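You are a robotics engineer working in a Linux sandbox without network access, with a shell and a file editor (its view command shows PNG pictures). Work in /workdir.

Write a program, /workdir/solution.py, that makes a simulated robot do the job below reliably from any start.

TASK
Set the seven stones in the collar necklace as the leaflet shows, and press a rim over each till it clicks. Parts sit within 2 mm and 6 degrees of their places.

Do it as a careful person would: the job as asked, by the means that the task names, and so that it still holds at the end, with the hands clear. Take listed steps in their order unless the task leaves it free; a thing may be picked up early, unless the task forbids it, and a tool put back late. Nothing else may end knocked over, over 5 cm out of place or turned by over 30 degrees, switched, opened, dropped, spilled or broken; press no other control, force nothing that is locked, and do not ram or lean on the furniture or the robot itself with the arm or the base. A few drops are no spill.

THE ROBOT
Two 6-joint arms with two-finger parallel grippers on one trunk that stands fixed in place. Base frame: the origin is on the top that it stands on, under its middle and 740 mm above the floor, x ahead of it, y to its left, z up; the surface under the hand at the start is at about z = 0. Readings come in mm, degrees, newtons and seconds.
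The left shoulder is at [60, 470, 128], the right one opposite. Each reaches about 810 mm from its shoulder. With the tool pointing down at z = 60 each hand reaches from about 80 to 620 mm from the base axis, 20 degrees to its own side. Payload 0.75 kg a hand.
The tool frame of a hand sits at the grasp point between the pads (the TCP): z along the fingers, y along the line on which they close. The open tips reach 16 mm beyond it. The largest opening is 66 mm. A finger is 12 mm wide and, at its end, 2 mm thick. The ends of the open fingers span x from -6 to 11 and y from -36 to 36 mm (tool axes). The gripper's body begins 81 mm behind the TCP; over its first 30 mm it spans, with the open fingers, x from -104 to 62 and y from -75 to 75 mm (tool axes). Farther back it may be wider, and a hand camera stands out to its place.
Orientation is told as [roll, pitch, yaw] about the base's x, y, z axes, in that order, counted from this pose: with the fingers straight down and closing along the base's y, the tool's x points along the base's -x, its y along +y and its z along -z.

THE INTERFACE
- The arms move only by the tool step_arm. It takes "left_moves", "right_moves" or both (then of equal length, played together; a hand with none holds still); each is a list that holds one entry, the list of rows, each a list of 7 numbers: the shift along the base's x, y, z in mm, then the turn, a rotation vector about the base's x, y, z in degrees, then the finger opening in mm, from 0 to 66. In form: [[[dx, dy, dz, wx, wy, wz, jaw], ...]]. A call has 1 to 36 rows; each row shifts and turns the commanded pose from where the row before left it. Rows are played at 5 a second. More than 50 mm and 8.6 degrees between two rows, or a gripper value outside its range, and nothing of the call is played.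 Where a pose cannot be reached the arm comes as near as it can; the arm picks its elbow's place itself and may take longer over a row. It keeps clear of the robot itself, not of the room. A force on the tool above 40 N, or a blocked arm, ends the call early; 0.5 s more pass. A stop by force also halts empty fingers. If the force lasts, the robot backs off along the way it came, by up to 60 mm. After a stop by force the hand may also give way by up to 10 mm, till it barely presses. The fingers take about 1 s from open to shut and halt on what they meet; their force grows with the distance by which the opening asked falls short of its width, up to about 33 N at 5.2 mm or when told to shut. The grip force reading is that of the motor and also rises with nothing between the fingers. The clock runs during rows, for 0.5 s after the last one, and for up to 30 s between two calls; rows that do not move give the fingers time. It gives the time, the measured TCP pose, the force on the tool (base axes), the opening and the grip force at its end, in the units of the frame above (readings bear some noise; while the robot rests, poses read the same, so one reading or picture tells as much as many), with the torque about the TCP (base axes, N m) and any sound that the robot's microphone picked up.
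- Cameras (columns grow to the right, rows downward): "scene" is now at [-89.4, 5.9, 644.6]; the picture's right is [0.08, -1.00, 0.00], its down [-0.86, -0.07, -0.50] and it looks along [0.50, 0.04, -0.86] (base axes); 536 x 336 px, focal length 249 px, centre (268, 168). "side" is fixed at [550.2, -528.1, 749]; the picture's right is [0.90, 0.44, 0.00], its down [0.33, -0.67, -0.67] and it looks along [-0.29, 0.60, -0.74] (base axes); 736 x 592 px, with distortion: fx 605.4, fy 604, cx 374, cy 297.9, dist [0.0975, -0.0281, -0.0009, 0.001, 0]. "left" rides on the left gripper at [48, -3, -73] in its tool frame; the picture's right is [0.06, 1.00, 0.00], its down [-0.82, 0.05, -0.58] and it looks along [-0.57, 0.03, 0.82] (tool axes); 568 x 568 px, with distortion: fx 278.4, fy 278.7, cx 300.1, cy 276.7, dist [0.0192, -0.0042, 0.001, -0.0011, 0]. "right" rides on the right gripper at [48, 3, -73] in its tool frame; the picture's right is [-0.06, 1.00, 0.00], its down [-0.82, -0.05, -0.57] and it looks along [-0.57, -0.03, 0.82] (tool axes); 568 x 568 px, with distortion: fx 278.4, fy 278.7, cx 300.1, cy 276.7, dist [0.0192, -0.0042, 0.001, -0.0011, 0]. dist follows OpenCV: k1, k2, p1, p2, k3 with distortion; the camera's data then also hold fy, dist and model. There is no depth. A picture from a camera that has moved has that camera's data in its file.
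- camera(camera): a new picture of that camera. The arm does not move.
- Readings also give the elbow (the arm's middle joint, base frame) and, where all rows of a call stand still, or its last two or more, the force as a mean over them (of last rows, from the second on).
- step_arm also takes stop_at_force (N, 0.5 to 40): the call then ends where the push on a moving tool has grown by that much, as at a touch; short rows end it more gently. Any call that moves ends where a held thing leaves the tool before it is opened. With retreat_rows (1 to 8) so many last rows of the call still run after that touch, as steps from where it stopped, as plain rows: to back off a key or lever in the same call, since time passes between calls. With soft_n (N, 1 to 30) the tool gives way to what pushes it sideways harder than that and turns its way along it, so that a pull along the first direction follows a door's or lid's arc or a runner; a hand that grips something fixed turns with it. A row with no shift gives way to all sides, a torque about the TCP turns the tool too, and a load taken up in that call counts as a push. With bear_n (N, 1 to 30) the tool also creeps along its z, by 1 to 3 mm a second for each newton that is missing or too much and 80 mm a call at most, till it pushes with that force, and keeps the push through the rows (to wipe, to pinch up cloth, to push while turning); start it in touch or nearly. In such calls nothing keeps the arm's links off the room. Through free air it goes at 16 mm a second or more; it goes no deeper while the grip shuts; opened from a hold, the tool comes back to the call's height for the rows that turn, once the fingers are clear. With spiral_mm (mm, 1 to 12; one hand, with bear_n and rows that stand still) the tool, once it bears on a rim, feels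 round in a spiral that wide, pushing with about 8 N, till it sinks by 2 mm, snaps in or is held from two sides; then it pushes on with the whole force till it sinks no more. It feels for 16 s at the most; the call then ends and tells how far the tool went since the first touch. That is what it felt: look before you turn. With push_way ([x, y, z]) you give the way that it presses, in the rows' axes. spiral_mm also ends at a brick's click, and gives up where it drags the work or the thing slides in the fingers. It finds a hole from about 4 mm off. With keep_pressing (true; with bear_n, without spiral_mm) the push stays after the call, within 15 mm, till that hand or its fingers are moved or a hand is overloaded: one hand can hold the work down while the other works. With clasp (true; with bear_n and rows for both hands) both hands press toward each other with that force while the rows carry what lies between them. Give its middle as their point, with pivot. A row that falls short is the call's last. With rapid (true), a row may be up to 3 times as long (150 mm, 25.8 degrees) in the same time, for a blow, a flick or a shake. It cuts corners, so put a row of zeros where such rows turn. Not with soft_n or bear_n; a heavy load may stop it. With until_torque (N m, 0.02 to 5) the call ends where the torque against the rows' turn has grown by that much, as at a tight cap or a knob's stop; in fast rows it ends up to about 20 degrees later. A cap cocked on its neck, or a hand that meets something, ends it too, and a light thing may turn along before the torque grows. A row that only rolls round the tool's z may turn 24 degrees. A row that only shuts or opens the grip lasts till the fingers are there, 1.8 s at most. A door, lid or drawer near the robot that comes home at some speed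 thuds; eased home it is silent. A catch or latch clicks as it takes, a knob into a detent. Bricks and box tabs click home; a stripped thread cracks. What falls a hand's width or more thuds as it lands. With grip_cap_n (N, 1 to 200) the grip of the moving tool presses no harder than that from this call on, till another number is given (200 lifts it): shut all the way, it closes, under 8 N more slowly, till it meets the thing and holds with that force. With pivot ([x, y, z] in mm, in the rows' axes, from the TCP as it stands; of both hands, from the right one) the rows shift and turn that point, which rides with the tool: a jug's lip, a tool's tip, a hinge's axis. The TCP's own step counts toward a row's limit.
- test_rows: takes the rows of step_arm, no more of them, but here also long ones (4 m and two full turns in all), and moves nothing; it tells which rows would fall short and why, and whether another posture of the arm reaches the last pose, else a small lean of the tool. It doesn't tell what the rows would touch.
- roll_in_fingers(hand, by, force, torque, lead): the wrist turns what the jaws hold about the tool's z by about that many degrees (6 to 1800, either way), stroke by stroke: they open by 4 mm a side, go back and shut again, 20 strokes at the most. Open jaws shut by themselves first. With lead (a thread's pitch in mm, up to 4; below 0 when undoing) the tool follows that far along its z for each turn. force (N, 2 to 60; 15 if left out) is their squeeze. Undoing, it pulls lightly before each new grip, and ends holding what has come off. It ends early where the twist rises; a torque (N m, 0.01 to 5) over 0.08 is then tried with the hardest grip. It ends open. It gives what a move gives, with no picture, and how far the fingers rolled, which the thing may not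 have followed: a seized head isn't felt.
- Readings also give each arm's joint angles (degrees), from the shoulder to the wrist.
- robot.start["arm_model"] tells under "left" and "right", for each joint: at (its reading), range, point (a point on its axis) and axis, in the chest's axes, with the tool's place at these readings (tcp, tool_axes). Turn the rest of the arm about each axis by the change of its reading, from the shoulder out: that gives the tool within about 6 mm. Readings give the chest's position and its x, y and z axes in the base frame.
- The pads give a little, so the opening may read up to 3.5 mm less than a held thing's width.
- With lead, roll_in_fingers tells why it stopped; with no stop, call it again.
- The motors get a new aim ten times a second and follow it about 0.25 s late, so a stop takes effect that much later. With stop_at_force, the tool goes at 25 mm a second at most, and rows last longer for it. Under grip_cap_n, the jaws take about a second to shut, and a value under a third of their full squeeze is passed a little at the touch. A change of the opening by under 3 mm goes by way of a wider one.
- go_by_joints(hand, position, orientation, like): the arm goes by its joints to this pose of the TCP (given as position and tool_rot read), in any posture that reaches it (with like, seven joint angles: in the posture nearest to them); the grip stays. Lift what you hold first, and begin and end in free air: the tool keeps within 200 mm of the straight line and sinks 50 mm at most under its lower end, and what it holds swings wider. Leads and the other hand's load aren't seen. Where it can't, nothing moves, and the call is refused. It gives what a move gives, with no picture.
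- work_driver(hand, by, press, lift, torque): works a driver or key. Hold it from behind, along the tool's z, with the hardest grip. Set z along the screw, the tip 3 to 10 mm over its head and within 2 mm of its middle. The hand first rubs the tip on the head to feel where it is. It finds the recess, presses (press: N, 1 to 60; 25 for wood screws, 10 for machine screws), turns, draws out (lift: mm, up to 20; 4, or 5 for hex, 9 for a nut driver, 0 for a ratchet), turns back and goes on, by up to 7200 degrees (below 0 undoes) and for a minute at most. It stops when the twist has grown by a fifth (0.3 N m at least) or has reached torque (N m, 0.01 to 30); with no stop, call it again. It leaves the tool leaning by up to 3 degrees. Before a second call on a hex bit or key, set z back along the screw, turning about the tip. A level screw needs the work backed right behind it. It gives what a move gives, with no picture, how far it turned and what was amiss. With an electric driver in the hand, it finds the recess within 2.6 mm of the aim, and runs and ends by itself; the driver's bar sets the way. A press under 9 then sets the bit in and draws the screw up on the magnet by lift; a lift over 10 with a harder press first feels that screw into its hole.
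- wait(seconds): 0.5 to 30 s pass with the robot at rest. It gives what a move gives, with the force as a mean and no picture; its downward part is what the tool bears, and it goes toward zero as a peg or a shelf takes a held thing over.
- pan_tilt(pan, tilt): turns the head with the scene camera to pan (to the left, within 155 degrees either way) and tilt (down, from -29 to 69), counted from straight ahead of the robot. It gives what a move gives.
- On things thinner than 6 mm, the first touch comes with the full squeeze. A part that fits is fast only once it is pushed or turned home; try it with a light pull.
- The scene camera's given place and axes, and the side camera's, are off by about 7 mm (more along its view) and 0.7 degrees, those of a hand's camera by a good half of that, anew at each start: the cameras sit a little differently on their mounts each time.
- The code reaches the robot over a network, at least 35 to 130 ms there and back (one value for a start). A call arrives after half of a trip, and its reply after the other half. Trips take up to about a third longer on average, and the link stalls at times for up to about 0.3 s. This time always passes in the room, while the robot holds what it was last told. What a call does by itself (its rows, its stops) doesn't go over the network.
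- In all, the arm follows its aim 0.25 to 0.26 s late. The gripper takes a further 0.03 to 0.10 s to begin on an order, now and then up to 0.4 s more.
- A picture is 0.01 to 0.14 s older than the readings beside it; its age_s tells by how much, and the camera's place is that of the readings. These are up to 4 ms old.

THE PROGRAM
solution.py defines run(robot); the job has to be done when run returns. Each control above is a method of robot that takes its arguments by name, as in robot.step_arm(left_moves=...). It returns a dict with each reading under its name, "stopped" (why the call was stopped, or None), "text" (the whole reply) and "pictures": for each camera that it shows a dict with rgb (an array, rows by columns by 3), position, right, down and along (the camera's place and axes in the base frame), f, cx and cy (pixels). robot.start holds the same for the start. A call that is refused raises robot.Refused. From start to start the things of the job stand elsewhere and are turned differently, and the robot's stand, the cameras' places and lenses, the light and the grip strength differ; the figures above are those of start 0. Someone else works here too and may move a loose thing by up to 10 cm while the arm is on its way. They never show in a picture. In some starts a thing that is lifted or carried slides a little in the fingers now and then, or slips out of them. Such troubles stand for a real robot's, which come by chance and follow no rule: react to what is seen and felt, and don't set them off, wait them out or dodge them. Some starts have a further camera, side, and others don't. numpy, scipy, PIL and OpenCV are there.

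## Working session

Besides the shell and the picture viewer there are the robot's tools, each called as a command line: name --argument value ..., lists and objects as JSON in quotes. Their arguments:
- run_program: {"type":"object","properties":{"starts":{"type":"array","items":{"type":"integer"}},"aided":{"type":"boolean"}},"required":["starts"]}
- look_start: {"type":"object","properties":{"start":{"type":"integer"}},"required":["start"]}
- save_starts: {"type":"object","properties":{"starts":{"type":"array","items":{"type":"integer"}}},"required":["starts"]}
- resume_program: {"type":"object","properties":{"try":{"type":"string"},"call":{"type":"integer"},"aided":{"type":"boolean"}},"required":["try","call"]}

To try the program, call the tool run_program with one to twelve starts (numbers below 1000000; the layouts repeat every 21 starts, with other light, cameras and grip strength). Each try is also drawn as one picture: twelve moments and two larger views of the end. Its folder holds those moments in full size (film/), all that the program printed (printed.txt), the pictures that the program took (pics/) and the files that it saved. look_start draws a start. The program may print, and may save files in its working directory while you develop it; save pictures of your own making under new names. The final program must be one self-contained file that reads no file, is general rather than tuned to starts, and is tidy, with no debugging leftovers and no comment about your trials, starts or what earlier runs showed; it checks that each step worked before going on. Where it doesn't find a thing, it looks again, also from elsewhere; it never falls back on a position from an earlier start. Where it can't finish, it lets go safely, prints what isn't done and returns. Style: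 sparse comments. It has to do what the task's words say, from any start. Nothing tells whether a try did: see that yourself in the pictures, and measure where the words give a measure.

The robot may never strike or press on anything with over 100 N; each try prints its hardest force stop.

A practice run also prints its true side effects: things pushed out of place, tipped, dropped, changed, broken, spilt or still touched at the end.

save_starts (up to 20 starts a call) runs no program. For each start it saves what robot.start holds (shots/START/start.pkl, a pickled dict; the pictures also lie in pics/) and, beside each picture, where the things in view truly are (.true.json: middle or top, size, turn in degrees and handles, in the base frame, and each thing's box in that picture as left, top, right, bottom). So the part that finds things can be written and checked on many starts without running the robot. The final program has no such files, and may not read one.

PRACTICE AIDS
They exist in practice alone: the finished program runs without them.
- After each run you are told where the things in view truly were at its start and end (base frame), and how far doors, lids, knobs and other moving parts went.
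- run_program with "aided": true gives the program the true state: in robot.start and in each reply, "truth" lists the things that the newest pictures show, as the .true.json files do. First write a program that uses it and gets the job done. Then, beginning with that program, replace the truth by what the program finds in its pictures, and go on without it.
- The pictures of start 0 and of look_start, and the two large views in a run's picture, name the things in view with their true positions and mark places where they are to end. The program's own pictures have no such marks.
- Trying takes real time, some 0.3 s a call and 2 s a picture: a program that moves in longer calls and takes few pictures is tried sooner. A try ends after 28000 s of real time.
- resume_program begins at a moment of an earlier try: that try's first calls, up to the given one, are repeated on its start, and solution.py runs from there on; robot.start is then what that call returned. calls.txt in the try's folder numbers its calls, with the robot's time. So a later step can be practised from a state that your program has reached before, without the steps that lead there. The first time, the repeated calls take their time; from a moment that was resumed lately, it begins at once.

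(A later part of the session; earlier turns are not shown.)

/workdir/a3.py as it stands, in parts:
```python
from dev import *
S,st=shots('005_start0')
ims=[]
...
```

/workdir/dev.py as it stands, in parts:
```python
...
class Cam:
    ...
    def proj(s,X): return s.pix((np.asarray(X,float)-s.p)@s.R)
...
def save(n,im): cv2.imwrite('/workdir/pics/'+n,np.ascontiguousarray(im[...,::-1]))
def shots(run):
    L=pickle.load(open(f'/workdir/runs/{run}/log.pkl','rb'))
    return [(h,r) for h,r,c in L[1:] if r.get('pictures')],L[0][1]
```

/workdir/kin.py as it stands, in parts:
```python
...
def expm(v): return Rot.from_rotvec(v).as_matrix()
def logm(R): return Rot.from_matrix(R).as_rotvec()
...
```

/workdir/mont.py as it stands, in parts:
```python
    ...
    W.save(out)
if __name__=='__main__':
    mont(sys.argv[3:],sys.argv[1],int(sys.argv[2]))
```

View /workdir/pics/a.png

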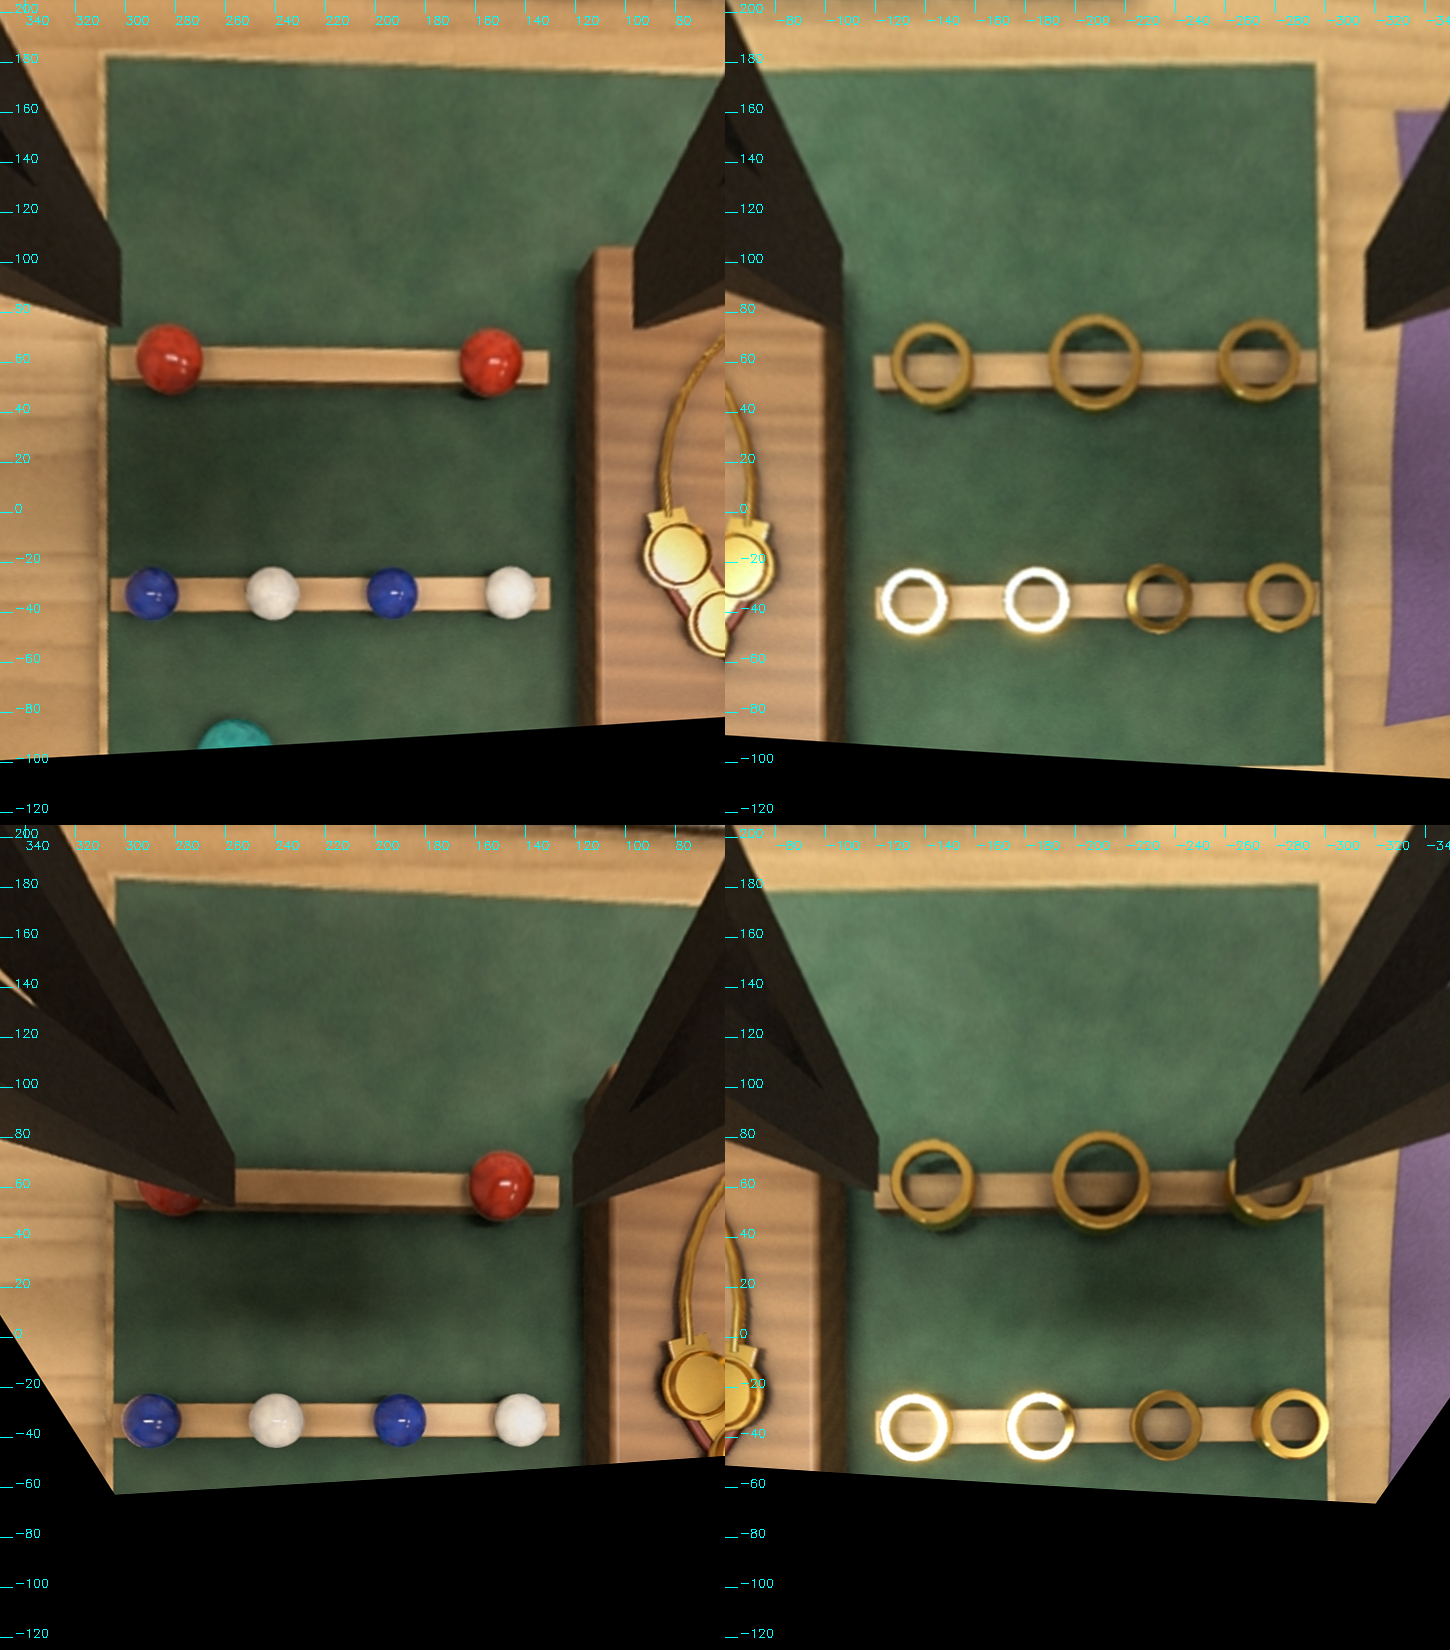

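View /workdir/pics/b.png

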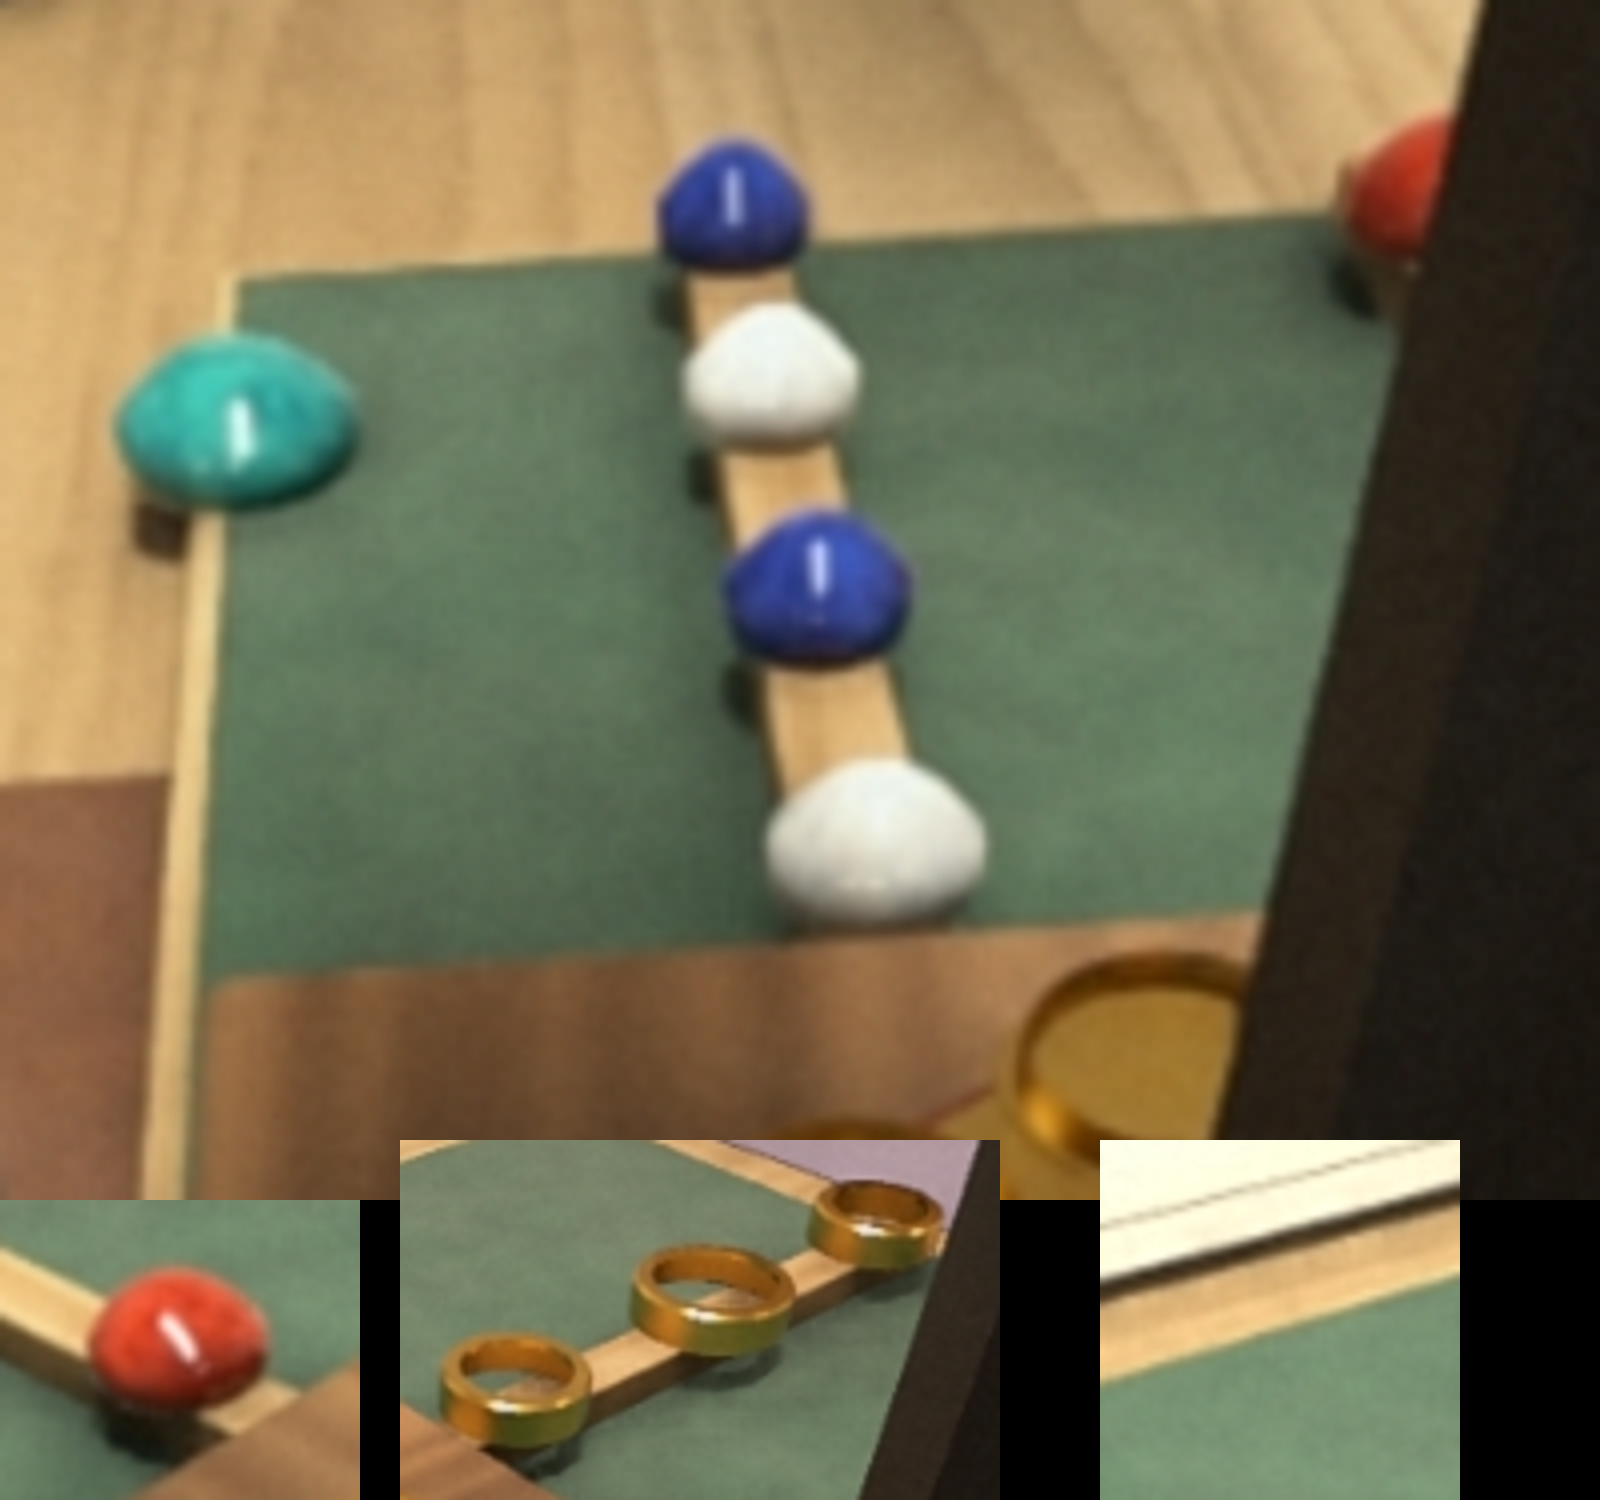

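```bash
cd /workdir; cat > ba.py <<'E'
from dev import *
from scipy.ndimage import gaussian_filter1d
import copy,json
P=dict(mxn=-102.,mxf=182.,my=297.,mz=8.,rw=6.5,ry0=122.,ry1=297.,rz=16.,bx=95.,by=107.5,bz=32.,br=2.,oy=0.,ox=0.,
 c0x=-74.,c1x=-66.,c1y=38.,c2x=-46.5,c2y=65.,c3x=-19.,c3y=82.5,fl=3.,fz=37.5,fl2=3.,fz2=37.,wi=.3,wz=37.8,wi2=.3,wt=40.5,wr=84.,wx=-1.,wiz=35.)
try: P.update(json.load(open('P.json')))
except: pass
RS=[10,10,12.5,15,12.5,10,10]
def cups(P):
    return np.array([[P['c3x'],P['c3y']],[P['c2x'],P['c2y']],[P['c1x'],P['c1y']],[P['c0x'],0],[P['c1x'],-P['c1y']],[P['c2x'],-P['c2y']],[P['c3x'],-P['c3y']]])+[P['ox'],P['oy']]
def feats(P,eye):
    F=[]
    def line(a,b,out,kind,n,name):
        s=(np.arange(n)+.5)[:,None]/n; a=np.array(a,float);b=np.array(b,float)
        F.append((a+s*(b-a),np.tile((b-a)/np.linalg.norm(b-a),(n,1)),np.tile(out,(n,1)),[kind]*n,[name]*n))
    def box(x0,x1,y0,y1,z0,z1,r,kind,step,name,sg=1,nx=None,ny=None):
        for ax,v,s,lo,hi,n in((0,x0,-1,y0,y1,ny),(0,x1,1,y0,y1,ny),(1,y0,-1,x0,x1,nx),(1,y1,1,x0,x1,nx)):
            d=s*(eye[ax]-v); z=z0 if d>0 else z1
            if r:
                a=np.arctan2(abs(d),eye[2]-z); v=v-s*r*(1-np.cos(a)); z=z+(1 if d>0 else -1)*r*(1-np.sin(a))
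            o=np.zeros(3);o[ax]=s*sg
            A=[0,0,z];B=[0,0,z];A[ax]=B[ax]=v;A[1-ax]=lo+2;B[1-ax]=hi-2
            line(A,B,o,kind,n,name+('b' if d>0 and z0!=z1 else 't'))
    box(P['mxn'],P['mxf'],-P['my'],P['my'],P['mz'],P['mz'],0,'mat',5,'mat',-1,60,120)
    for x in(-35,55):
        box(x-P['rw'],x+P['rw'],P['ry0'],P['ry1'],8,P['rz'],0,'mat',4,'rail',1,3,40)
        box(x-P['rw'],x+P['rw'],-P['ry1'],-P['ry0'],8,P['rz'],0,'mat',4,'rail',1,3,40)
    box(P['ox']-P['bx'],P['ox']+P['bx'],P['oy']-P['by'],P['oy']+P['by'],8,P['bz'],P['br'],'mat',4,'block',1,45,50)
    a=np.arange(40)*np.pi/20; o=np.c_[np.cos(a),np.sin(a),0*a]; t=np.c_[-np.sin(a),np.cos(a),0*a]
    C=cups(P)
    for i,(c,r) in enumerate(zip(C,RS)):
        v=eye[:2]-c; near=o[:,:2]@v>r
        X=np.r_[c,0]+o*(r+np.where(near,P['fl2'],P['fl']))[:,None]; X[:,2]=np.where(near,P['fz2'],P['fz'])
        rad=np.array([P['wx'],0])-c; rad/=np.linalg.norm(rad)
        k=abs(o[:,:2]@rad)>(12/(r+3))*.85
        F.append((X[k],t[k],o[k],['flange']*k.sum(),['flange_n' if x else 'flange_f' for x in near[k]])) if False else F.append((X,t,o,['flange' if x else 'none' for x in k],['flange_n' if x else 'flange_f' for x in near]))
        X=np.r_[c,0]+o*(r+np.where(near,P['wi2'],P['wi']))[:,None]; X[:,2]=np.where(near,P['wt'],P['wz'])
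        F.append((X,t,o,['floor']*40,['floor_n' if x else 'floor_f' for x in near]))
    return [np.concatenate([f[i] for f in F]) for i in range(5)]
def hidden(X,eye,P,cyl):
    H=np.zeros(len(X),bool)
    def at(z): return X[:,:2]+(eye[:2]-X[:,:2])*((z-X[:,2])/(eye[2]-X[:,2]))[:,None]
    for z in (12,20,P['bz']):
        q=at(z); H|=(X[:,2]<z-1)&(abs(q[:,0])<P['bx']-.5)&(abs(q[:,1])<P['by']-.5)&(z>X[:,2]+2.5)
    for c,r,z0,z1 in cyl:
        for z in np.linspace(z0,z1,3):
            H|=(X[:,2]<z+1)&(np.linalg.norm(at(z)-c,axis=1)<r+1.5)
    return H
def sig(x): return 1/(1+np.exp(-np.clip(x,-30,30)))
def edges(img,uv,n,kind,L):
    t=np.arange(-L-3,L+3.01,.5)
    tg=np.c_[-n[:,1],n[:,0]]
    pr=0
    for s in(-1.2,0,1.2):
        q=(uv[:,None]+n[:,None]*t[:,None]+s*tg[:,None]).astype(np.float32)
        pr=pr+cv2.remap(img,q[...,0],q[...,1],cv2.INTER_LINEAR,borderMode=cv2.BORDER_REPLICATE)/3
    g=gaussian_filter1d(pr,1.4,axis=1,order=1)*2
    sm=gaussian_filter1d(pr,1.,axis=1)
    a=sm[:,2:-10]; b=sm[:,10:-2]; g=g[:,6:-6]; t=t[6:-6]
    m=np.linalg.norm(g,axis=2); rel=m/(np.linalg.norm(a+b,axis=2)/2+25)
    green=lambda c:(c[...,1]-c[...,0])/(c[...,1]+c[...,0]+6)
    gold=lambda c:np.log((c[...,1]+6)/(c[...,2]+6))
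    v=np.zeros_like(m)
    k=kind=='mat'; v[k]=sig((green(b[k])-.03)/.015)*sig((-green(a[k])-.04)/.015)
    k=kind=='flange'; v[k]=np.maximum(sig((gold(a[k])-gold(b[k])-.12)/.05),sig((a[k].min(2)-200)/10)*sig((a[k].sum(2)-b[k].sum(2)-60)/15))
    k=kind=='floor'; v[k]=sig((green(a[k])-green(b[k])-.012)/.008)*sig((gold(b[k])-.5)/.1+4*sig((a[k].min(2)-200)/10))
    s=v*rel/(rel+.03)
    pk=np.zeros_like(m,bool); pk[:,1:-1]=(m[:,1:-1]>m[:,:-2])&(m[:,1:-1]>=m[:,2:])
    off=np.zeros_like(m); off[:,1:-1]=.25*(m[:,2:]-m[:,:-2])/np.maximum(2*m[:,1:-1]-m[:,2:]-m[:,:-2],1e-6)
    s=s*pk*(rel>.015); i=np.argsort(-s,axis=1)[:,:4]; r=np.arange(len(s))[:,None]
    return (t+off)[r,i],s[r,i]
def moved(cam,d):
    c=copy.copy(cam); c.R=expm(d[3:]/100)@cam.R; piv=cam.p+cam.R[:,2]*100
    c.p=piv+expm(d[3:]/100)@(cam.p-piv)+d[:3]; return c
def prep(cam,P,cyl):
    X,T,O,kind,name=feats(P,cam.p)
    uv=cam.proj(X); t=cam.proj(X+T*.1)-uv; n=np.c_[t[:,1],-t[:,0]]; n/=np.linalg.norm(n,axis=1)[:,None]+1e-9
    n*=np.sign(((cam.proj(X+O*.1)-uv)*n).sum(1))[:,None]
    z=((X-cam.p)@cam.R)[:,2]
    ok=(z>30)&(uv>6).all(1)&(uv<np.array(cam.rgb.shape[1::-1])-7).all(1)&(kind!='none')&~hidden(X,cam.p,P,cyl)
    return np.where(ok)[0],X[ok],uv[ok],n[ok],kind[ok],name[ok]
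def track(cam,P,cyl,sched=((30,14),(30,9),(16,5),(10,3),(6,1.5),(4,.8),(3,.6))):
    img=cam.rgb.astype(np.float32); c0=cam
    for L,sg in sched:
        idx,X,uv,n,kind,name=prep(cam,P,cyl)
        t,s=edges(img,uv,n,kind,L)
        J=np.stack([((moved(cam,e*.01).proj(X)-uv)*n).sum(1)*100 for e in np.eye(6)],1)
        d=np.zeros(6)
        for it in range(8):
            r=t-(J@d)[:,None]; w=s*np.exp(-.5*(r/sg)**2); w/=w.sum(1,keepdims=True)+.15
            W=w.sum(1)/sg**2; tt=(w*t).sum(1)/(w.sum(1)+1e-9)
            d=np.linalg.solve(J.T@(J*W[:,None])+np.eye(6)*.02,J.T@(W*tt))
        cam=moved(cam,d)
    j=w.argmax(1); ar=np.arange(len(j)); ok=w.sum(1)>.4
    return cam,dict(idx=idx[ok],uv=(uv+n*t[ar,j][:,None])[ok],n=n[ok],name=name[ok],all=uv,res=r[ar,j][ok])
def draw(cam,obs,P,cyl,s=2):
    im=cv2.resize(cam.rgb,None,fx=s,fy=s,interpolation=cv2.INTER_CUBIC)
    for u in prep(cam,P,cyl)[2]: cv2.circle(im,tuple(np.int32((u+.5)*s*8-4)),8,(255,0,255),-1,cv2.LINE_AA,3)
    for u in obs['uv']: cv2.circle(im,tuple(np.int32((u+.5)*s*8-4)),8,(0,255,255),-1,cv2.LINE_AA,3)
    return im[::-1,::-1]
def load(run):
    S,st=shots(run); T=st['truth']
    B=np.array([t['centre'] for t in T if 'block' in t['name']][0]);B[2]=0
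    cyl=[(np.array(t['centre'][:2])-B[:2],t['size'][0]/2,*t['foot_top_z']) for t in T if 'rim' in t['name'] or 'cabo' in t['name']]
    out=[]
    for h,r in S:
        c=Cam(r['pictures'][h]); c.p=c.p-B; out.append((h,r,c,cyl))
    return out
if __name__=='__main__':
    ims=[];D=[]
    for run in('005_start0','005_start6','005_start15'):
      for i,(h,r,c,cyl) in enumerate(load(run)):
        c2,o=track(c,P,cyl)
        print(run,i,h,len(o['all']),len(o['idx']),'%.2f'%o['res'].std(),c2.p-c.p,np.degrees(logm(c2.R@c.R.T)))
        D.append((run,h,r,c,c2,cyl,o))
        if run=='005_start0' and i in(1,4,7,18): ims.append(draw(c2,o,P,cyl))
    pickle.dump(D,open('D.pkl','wb'))
    save('a.png',cv2.resize(np.vstack([np.hstack(ims[:2]),np.hstack(ims[2:])]),(1800,1800),interpolation=cv2.INTER_AREA))
E
time python3 ba.py
```

```text
005_start0 0 left 541 338 0.47 [-5.38  1.18 -1.31] [-2.36 -0.66 -0.26]
005_start0 1 left 361 199 0.38 [-3.85  0.38 -1.17] [-2.35 -0.5  -0.02]
005_start0 2 left 815 406 0.53 [-2.14  2.04  2.64] [-2.68  0.58 -0.36]
005_start0 3 left 788 283 0.50 [-0.56  1.65  5.96] [-2.7   1.39 -0.69]
005_start0 4 left 736 291 0.55 [-0.88  1.54  6.29] [-2.75  1.55 -0.72]
005_start0 5 left 793 301 0.37 [-4.88 -0.36  0.11] [-2.4   0.41 -0.15]
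005_start0 6 left 741 328 0.56 [-3.4  -0.55  1.37] [-2.13  0.84 -0.13]
005_start0 7 left 594 227 0.58 [-7.13 -1.69  1.49] [-1.78 -2.31 -0.75]
005_start0 8 left 657 297 0.51 [-1.84 -1.11  3.59] [-1.51  0.44 -0.13]
005_start0 9 left 754 389 0.54 [-1.72 -3.13 -1.86] [-2.26  0.53 -0.2 ]
005_start0 10 left 451 173 0.58 [-2.26 -2.43 -0.1 ] [-2.56  0.79 -0.6 ]
005_start0 11 left 499 171 0.62 [-4.94 -0.21  1.59] [-2.22  0.24  0.3 ]
005_start0 12 left 894 268 0.45 [-5.92 -1.77  1.62] [-1.76  1.23 -0.58]
005_start0 13 right 437 266 0.43 [-3.66  0.07 -6.39] [ 0.3  -1.06 -0.61]
005_start0 14 right 301 161 0.38 [-3.02  0.51 -5.93] [ 0.43 -0.93 -0.36]
005_start0 15 right 754 378 0.50 [-0.44  0.16 -1.84] [ 0.7  -0.03 -0.75]
005_start0 16 right 751 285 0.56 [1.34 2.18 0.98] [ 0.16  0.76 -0.34]
005_start0 17 right 732 284 0.51 [-0.59  1.28  0.52] [ 0.57  0.51 -0.38]
005_start0 18 right 800 299 0.47 [-3.42  2.48 -2.68] [ 0.55 -0.14 -0.52]
005_start0 19 right 835 378 0.62 [-3.24 -0.07 -1.33] [ 0.34 -0.05 -0.4 ]
005_start0 20 right 662 284 0.57 [-2.14 -0.48 -0.45] [ 0.19 -0.07 -0.41]
005_start0 21 right 722 278 0.59 [-1.51 -2.69  1.12] [ 0.   -0.22 -0.22]
005_start0 22 right 811 451 0.49 [-2.18 -0.34 -4.19] [ 0.61 -0.42 -0.5 ]
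005_start0 23 right 505 162 0.50 [-1.98  1.86 -2.18] [ 0.75  0.29 -0.67]
005_start0 24 right 454 148 0.60 [-0.72  1.58 -2.98] [-0.05  0.13 -0.69]
005_start0 25 right 878 364 0.51 [-2.36  2.96 -1.72] [ 0.99  0.1  -0.32]
005_start6 0 left 543 340 0.45 [ 0.47  4.   -1.32] [-1.68  0.82 -0.34]
005_start6 1 left 338 157 0.50 [ 2.    0.93 -3.21] [-0.77  0.57  1.34]
005_start6 2 left 795 402 0.53 [4.88 4.24 2.03] [-1.51  1.98 -0.5 ]
005_start6 3 left 750 319 0.50 [6.88 3.32 5.01] [-1.15  2.72 -0.27]
005_start6 4 left 694 282 0.53 [5.48 3.29 4.31] [-1.12  2.47 -0.1 ]
005_start6 5 left 777 303 0.42 [ 3.34  3.21 -0.57] [-0.98  1.61  0.19]
005_start6 6 left 733 325 0.56 [2.77 2.03 0.88] [-0.72  1.97  0.04]
005_start6 7 left 610 230 0.60 [-8.02 -0.37  0.81] [-0.34 -3.04  0.64]
005_start6 8 left 672 277 0.51 [1.2  1.11 3.14] [-0.07  1.24  0.07]
005_start6 9 left 772 386 0.51 [ 1.39 -1.5  -2.05] [-1.    1.58 -0.14]
005_start6 10 left 443 176 0.63 [ 4.35 -1.36  0.28] [-0.63  1.79 -0.58]
005_start6 11 left 448 156 0.54 [2.32 6.73 0.03] [-1.43  1.5  -0.24]
005_start6 12 left 865 355 0.42 [2.89 4.78 0.84] [-0.25  1.99  0.21]
005_start6 13 right 490 284 0.45 [-1.87  1.51  4.16] [ 2.23  0.17 -1.58]
005_start6 14 right 324 166 0.34 [0.02 0.77 4.6 ] [ 2.43  0.36 -2.01]
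005_start6 15 right 806 398 0.52 [2.2  0.16 7.7 ] [ 2.34  1.41 -1.23]
005_start6 16 right 799 311 0.46 [ 4.71 -0.78 11.07] [ 2.37  2.24 -0.93]
005_start6 17 right 708 273 0.53 [2.64 0.45 9.69] [ 2.32  1.95 -1.36]
005_start6 18 right 799 309 0.44 [0.24 1.83 5.16] [ 2.03  1.17 -1.79]
005_start6 19 right 824 332 0.58 [-1.68  1.54  7.92] [ 1.65  1.78 -1.58]
005_start6 20 right 660 267 0.60 [-1.81  0.89  8.11] [ 1.24  2.28 -1.64]
005_start6 21 right 724 290 0.56 [-2.78 -0.32  8.89] [ 1.14  1.66 -1.7 ]
005_start6 22 right 807 436 0.49 [-3.76  1.24  3.14] [ 2.05  1.37 -1.5 ]
005_start6 23 right 591 188 0.38 [-1.6   3.21  2.72] [ 1.75  1.33 -1.06]
005_start6 24 right 423 148 0.59 [ 2.29 -3.45  9.11] [ 3.2   1.36 -1.96]
005_start6 25 right 907 426 0.50 [-4.21  0.55  5.75] [ 2.18  1.89 -1.64]
005_start15 0 left 465 268 0.38 [ 2.59  4.43 -2.31] [ 3.09 -0.31 -1.28]
005_start15 1 left 317 195 0.38 [ 3.64  4.46 -1.97] [ 2.89 -0.01 -1.83]
005_start15 2 left 743 357 0.54 [6.15 5.1  0.25] [ 2.67 -0.27 -1.19]
005_start15 3 left 729 311 0.58 [7.32 5.57 2.  ] [ 2.37  0.08 -1.41]
005_start15 4 left 687 254 0.53 [5.85 3.85 1.11] [ 2.88 -0.17 -1.74]
005_start15 5 left 792 280 0.58 [ 4.14  4.02 -1.41] [ 2.8  -0.68 -1.96]
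005_start15 6 left 777 299 0.62 [5.91 5.12 2.27] [ 2.87 -0.63 -2.14]
005_start15 7 left 595 259 0.57 [6.93 3.83 1.88] [ 2.6  -0.39 -1.97]
005_start15 8 left 682 241 0.55 [7.04 1.74 0.91] [ 2.54 -0.25 -2.04]
005_start15 9 left 795 376 0.51 [5.54 1.79 0.16] [ 2.53 -0.49 -1.61]
005_start15 10 left 446 147 0.51 [ 4.88  2.17 -1.45] [ 2.32 -0.95 -1.85]
005_start15 11 left 428 119 0.51 [ 4.31  4.41 -2.11] [ 3.25  0.14 -2.28]
005_start15 12 left 851 348 0.50 [ 7.26  3.21 -0.03] [ 2.23 -1.94 -1.13]
005_start15 13 right 437 253 0.43 [-1.68  0.68  4.73] [-1.57 -1.25  2.19]
005_start15 14 right 294 141 0.45 [-1.03  3.19  2.15] [-2.53 -1.49  1.24]
005_start15 15 right 754 387 0.49 [1.1  0.86 7.12] [-1.15 -0.61  1.75]
005_start15 16 right 767 378 0.55 [0.39 0.25 6.66] [-1.2  -0.62  1.75]
005_start15 17 right 689 309 0.59 [ 2.11 -0.28  9.11] [-1.16 -0.11  2.08]
005_start15 18 right 840 402 0.58 [ 0.63 -1.69  8.64] [-0.87 -0.46  2.33]
005_start15 19 right 926 360 0.59 [ 0.93 -2.65  6.59] [-0.74 -0.76  2.41]
005_start15 20 right 851 409 0.56 [ 1.39 -0.24  7.55] [-0.8  -0.75  2.31]
005_start15 21 right 825 402 0.52 [ 2.   -0.54  7.21] [-0.78 -0.57  2.44]
005_start15 22 right 888 556 0.48 [ 0.56 -0.53  7.56] [-0.8  -0.85  2.12]
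005_start15 23 right 832 319 0.46 [-1.6  -1.25  5.62] [-0.83 -1.13  1.95]
005_start15 24 right 407 170 0.43 [-0.98  3.61  3.52] [-2.23 -1.15  2.31]
005_start15 25 right 911 518 0.60 [-1.99 -4.76  6.53] [-1.12 -1.12  2.16]
real	0m14.204s
user	0m13.756s
sys	0m0.758s
```

View /workdir/pics/a.png

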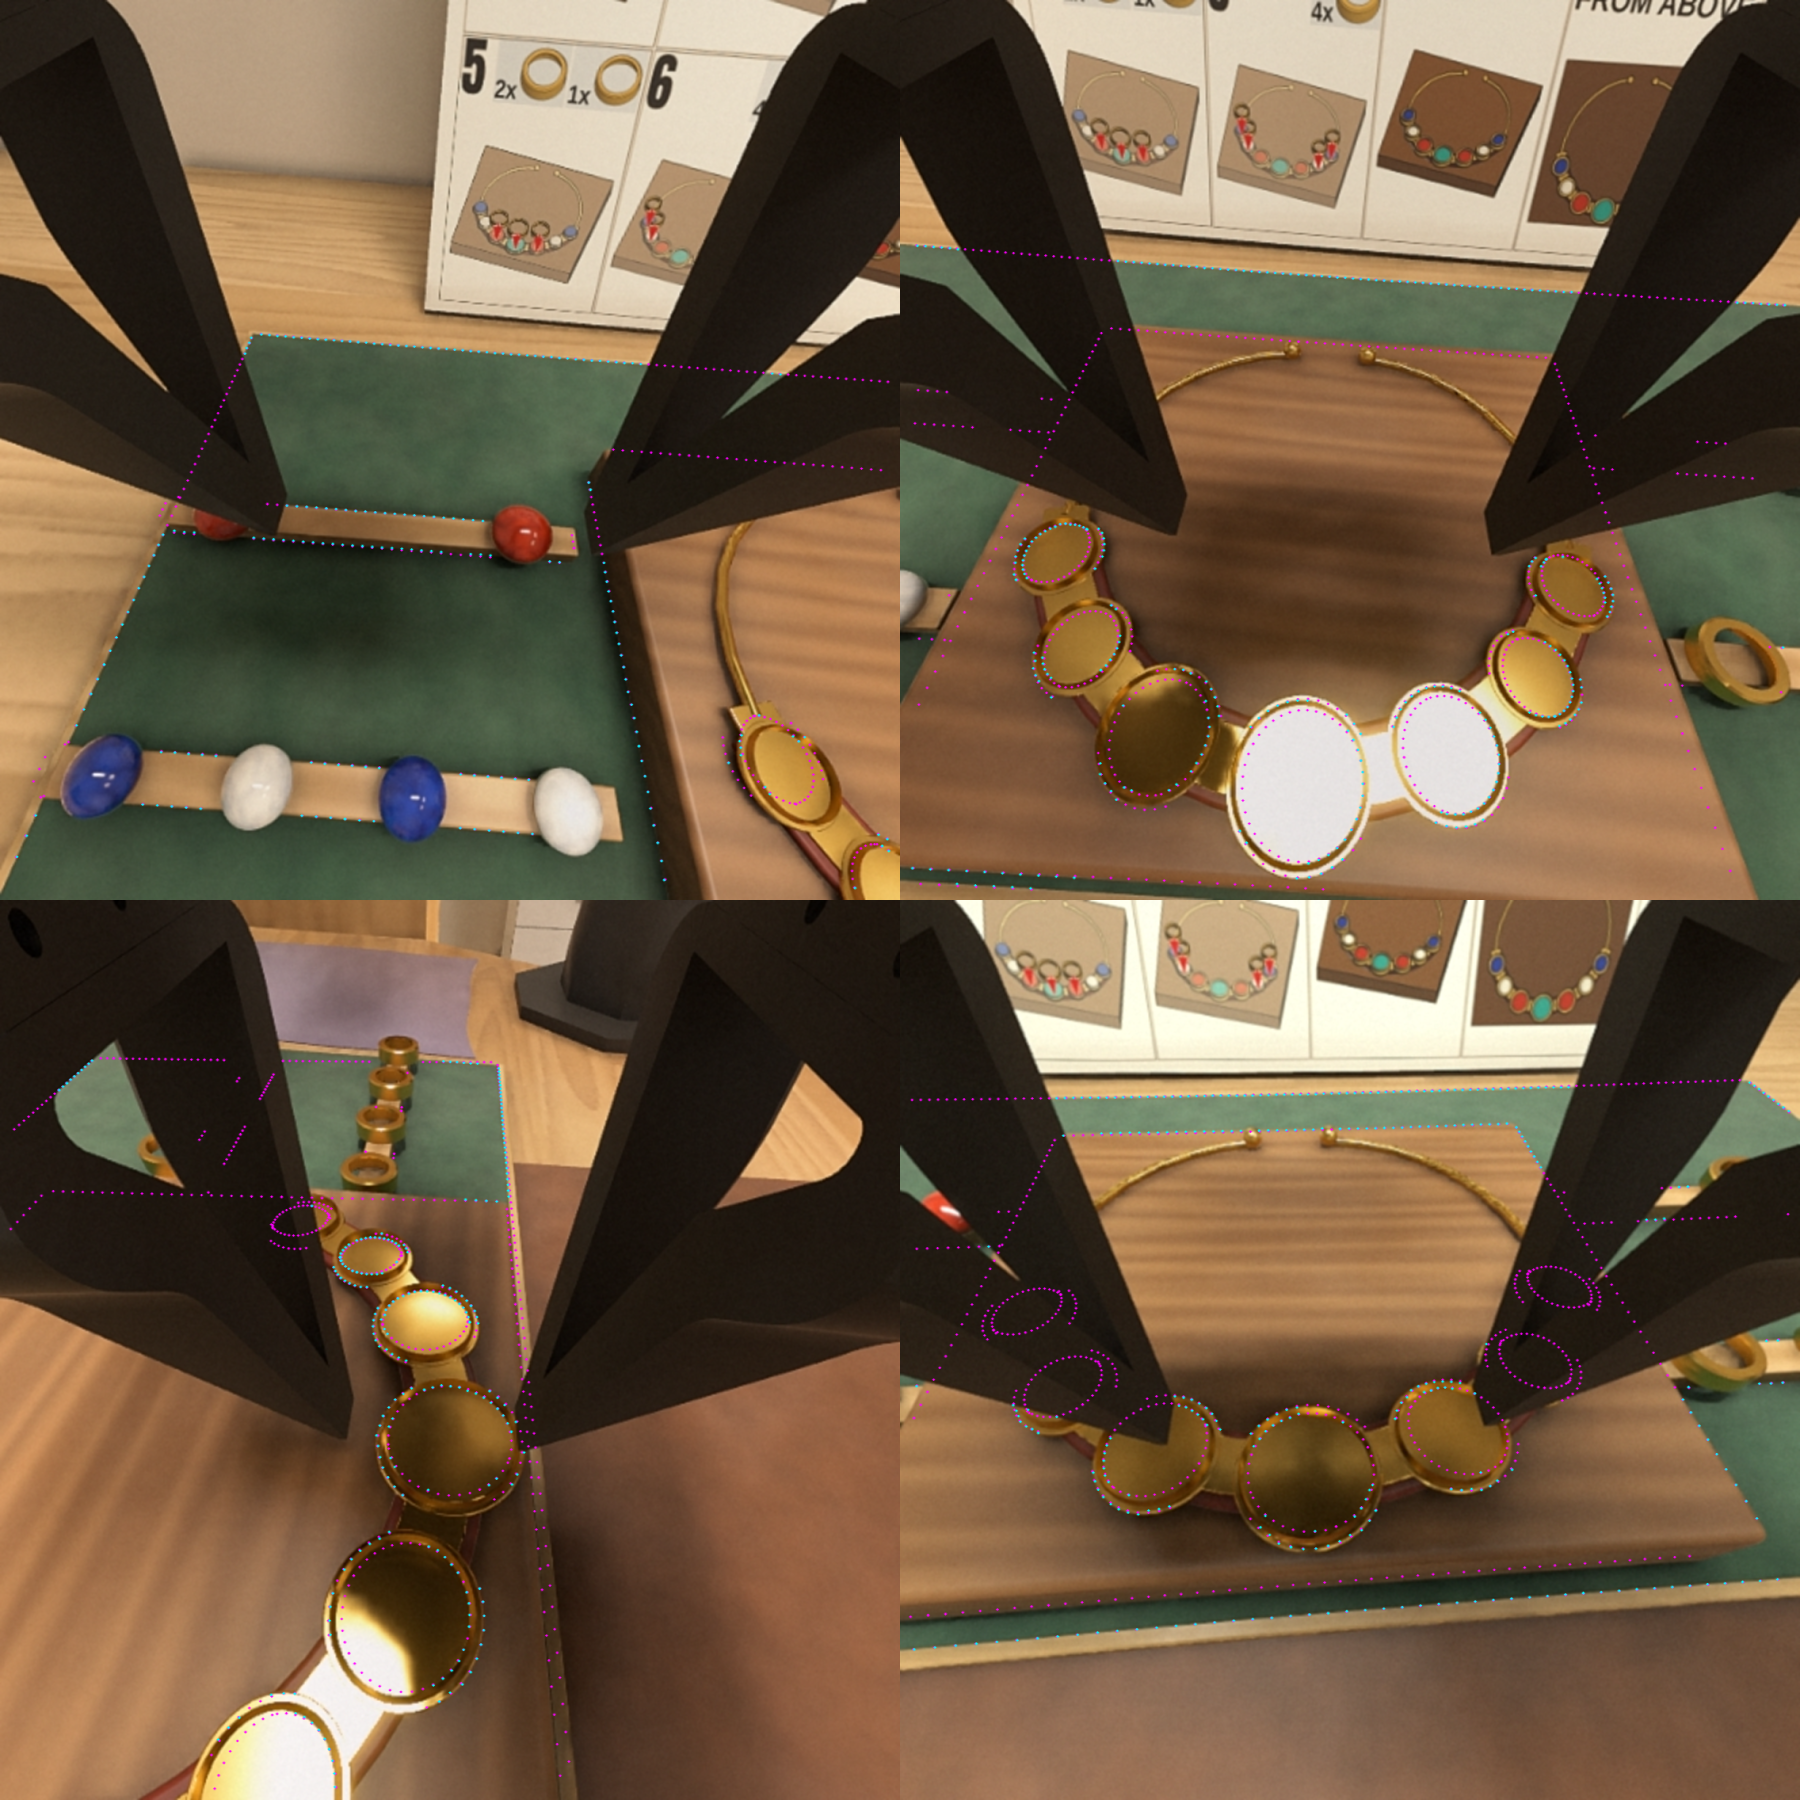

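```bash
cd /workdir; cat > ba2.py <<'E'
from ba import *
import sys
D=pickle.load(open('D.pkl','rb'))
free=[k for k in P if k not in('mz','wr','wx','wiz')]
def res(P,c,o,eye): return ((c.proj(feats(P,eye)[0][o['idx']])-o['uv'])*o['n']).sum(1)
for rnd,sg in enumerate(eval(sys.argv[1])):
    H=np.eye(len(free))*.01;g=np.zeros(len(free));keep=[];RS_={}
    D2=[]
    for run,h,r,c,c2,cyl,o in D:
        c2,o=track(c2,P,cyl,((int(sg*3+2),sg),(int(sg*3+2),sg)))
        D2.append((run,h,r,c,c2,cyl,o))
        e=res(P,c2,o,c2.p); w=1/(1+(e/(.7*sg))**2)
        X=feats(P,c2.p)[0][o['idx']]; uv=c2.proj(X)
        Jc=np.stack([((moved(c2,d*.01).proj(X)-uv)*o['n']).sum(1)*100 for d in np.eye(6)],1)
        Jp=np.stack([(res({**P,k:P[k]+.01},c2,o,c2.p)-e)*100 for k in free],1)
        A=Jc.T@(Jc*w[:,None])+np.eye(6)*.01; Bm=Jc.T@(Jp*w[:,None]); Ai=np.linalg.inv(A)
        H+=Jp.T@(Jp*w[:,None])-Bm.T@Ai@Bm; g+=Jp.T@(w*e)-Bm.T@Ai@(Jc.T@(w*e))
        keep.append((Ai,Bm,Jc.T@(w*e)))
        for n in set(o['name']): RS_.setdefault(n,[]).extend(e[o['name']==n])
    d=-np.linalg.solve(H,g)
    for k,x in zip(free,d): P[k]+=x
    D=[(run,h,r,c,moved(c2,-Ai@(gc+Bm@d)),cyl,o) for (run,h,r,c,c2,cyl,o),(Ai,Bm,gc) in zip(D2,keep)]
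    print(sg,{k:round(P[k],2).item() for k in free}); print({str(n):(len(v),round(np.mean(v),2).item(),round(np.std(v),2).item()) for n,v in sorted(RS_.items())})
json.dump(P,open('P.json','w'));pickle.dump(D,open('D.pkl','wb'))
ims=[draw(D[i][4],D[i][6],P,D[i][5]) for i in(1,4,7,18)]
save('a.png',cv2.resize(np.vstack([np.hstack(ims[:2]),np.hstack(ims[2:])]),(1800,1800),interpolation=cv2.INTER_AREA))
E
time python3 ba2.py "[3,3,2,2,1.5,1.2,1,.8,.7,.7]" | tail -4
```

```text
0.7 {'mxn': -100.91, 'mxf': 180.14, 'my': 295.38, 'rw': 6.31, 'ry0': 119.89, 'ry1': 291.62, 'rz': 15.82, 'bx': 94.79, 'by': 107.3, 'bz': 32.51, 'br': 3.51, 'oy': 0.17, 'ox': -0.23, 'c0x': -73.77, 'c1x': -65.74, 'c1y': 36.29, 'c2x': -47.05, 'c2y': 62.23, 'c3x': -22.2, 'c3y': 78.67, 'fl': 1.18, 'fz': 40.24, 'fl2': 2.65, 'fz2': 36.8, 'wi': 0.24, 'wz': 37.76, 'wi2': 0.38, 'wt': 40.0}
{'blockb': (1222, 0.03, 0.25), 'blockt': (4034, -0.01, 0.24), 'flange_f': (3912, 0.2, 0.44), 'flange_n': (2597, -0.05, 0.47), 'floor_f': (7977, -0.01, 0.32), 'floor_n': (6012, 0.06, 0.39), 'matt': (6368, -0.01, 0.18), 'railb': (1348, 0.06, 0.35), 'railt': (1237, -0.03, 0.22)}
0.7 {'mxn': -100.89, 'mxf': 180.13, 'my': 295.34, 'rw': 6.32, 'ry0': 119.87, 'ry1': 291.62, 'rz': 15.82, 'bx': 94.77, 'by': 107.27, 'bz': 32.52, 'br': 3.51, 'oy': 0.17, 'ox': -0.23, 'c0x': -73.76, 'c1x': -65.74, 'c1y': 36.28, 'c2x': -47.05, 'c2y': 62.22, 'c3x': -22.21, 'c3y': 78.65, 'fl': 1.14, 'fz': 40.27, 'fl2': 2.67, 'fz2': 36.82, 'wi': 0.24, 'wz': 37.76, 'wi2': 0.38, 'wt': 40.0}
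{'blockb': (1223, 0.02, 0.25), 'blockt': (4030, -0.0, 0.23), 'flange_f': (3912, 0.08, 0.41), 'flange_n': (2601, -0.04, 0.46), 'floor_f': (7976, 0.01, 0.31), 'floor_n': (6007, 0.05, 0.4), 'matt': (6364, -0.01, 0.17), 'railb': (1340, 0.07, 0.35), 'railt': (1240, -0.03, 0.22)}
real	1m8.683s
user	1m8.645s
sys	0m0.230s
```

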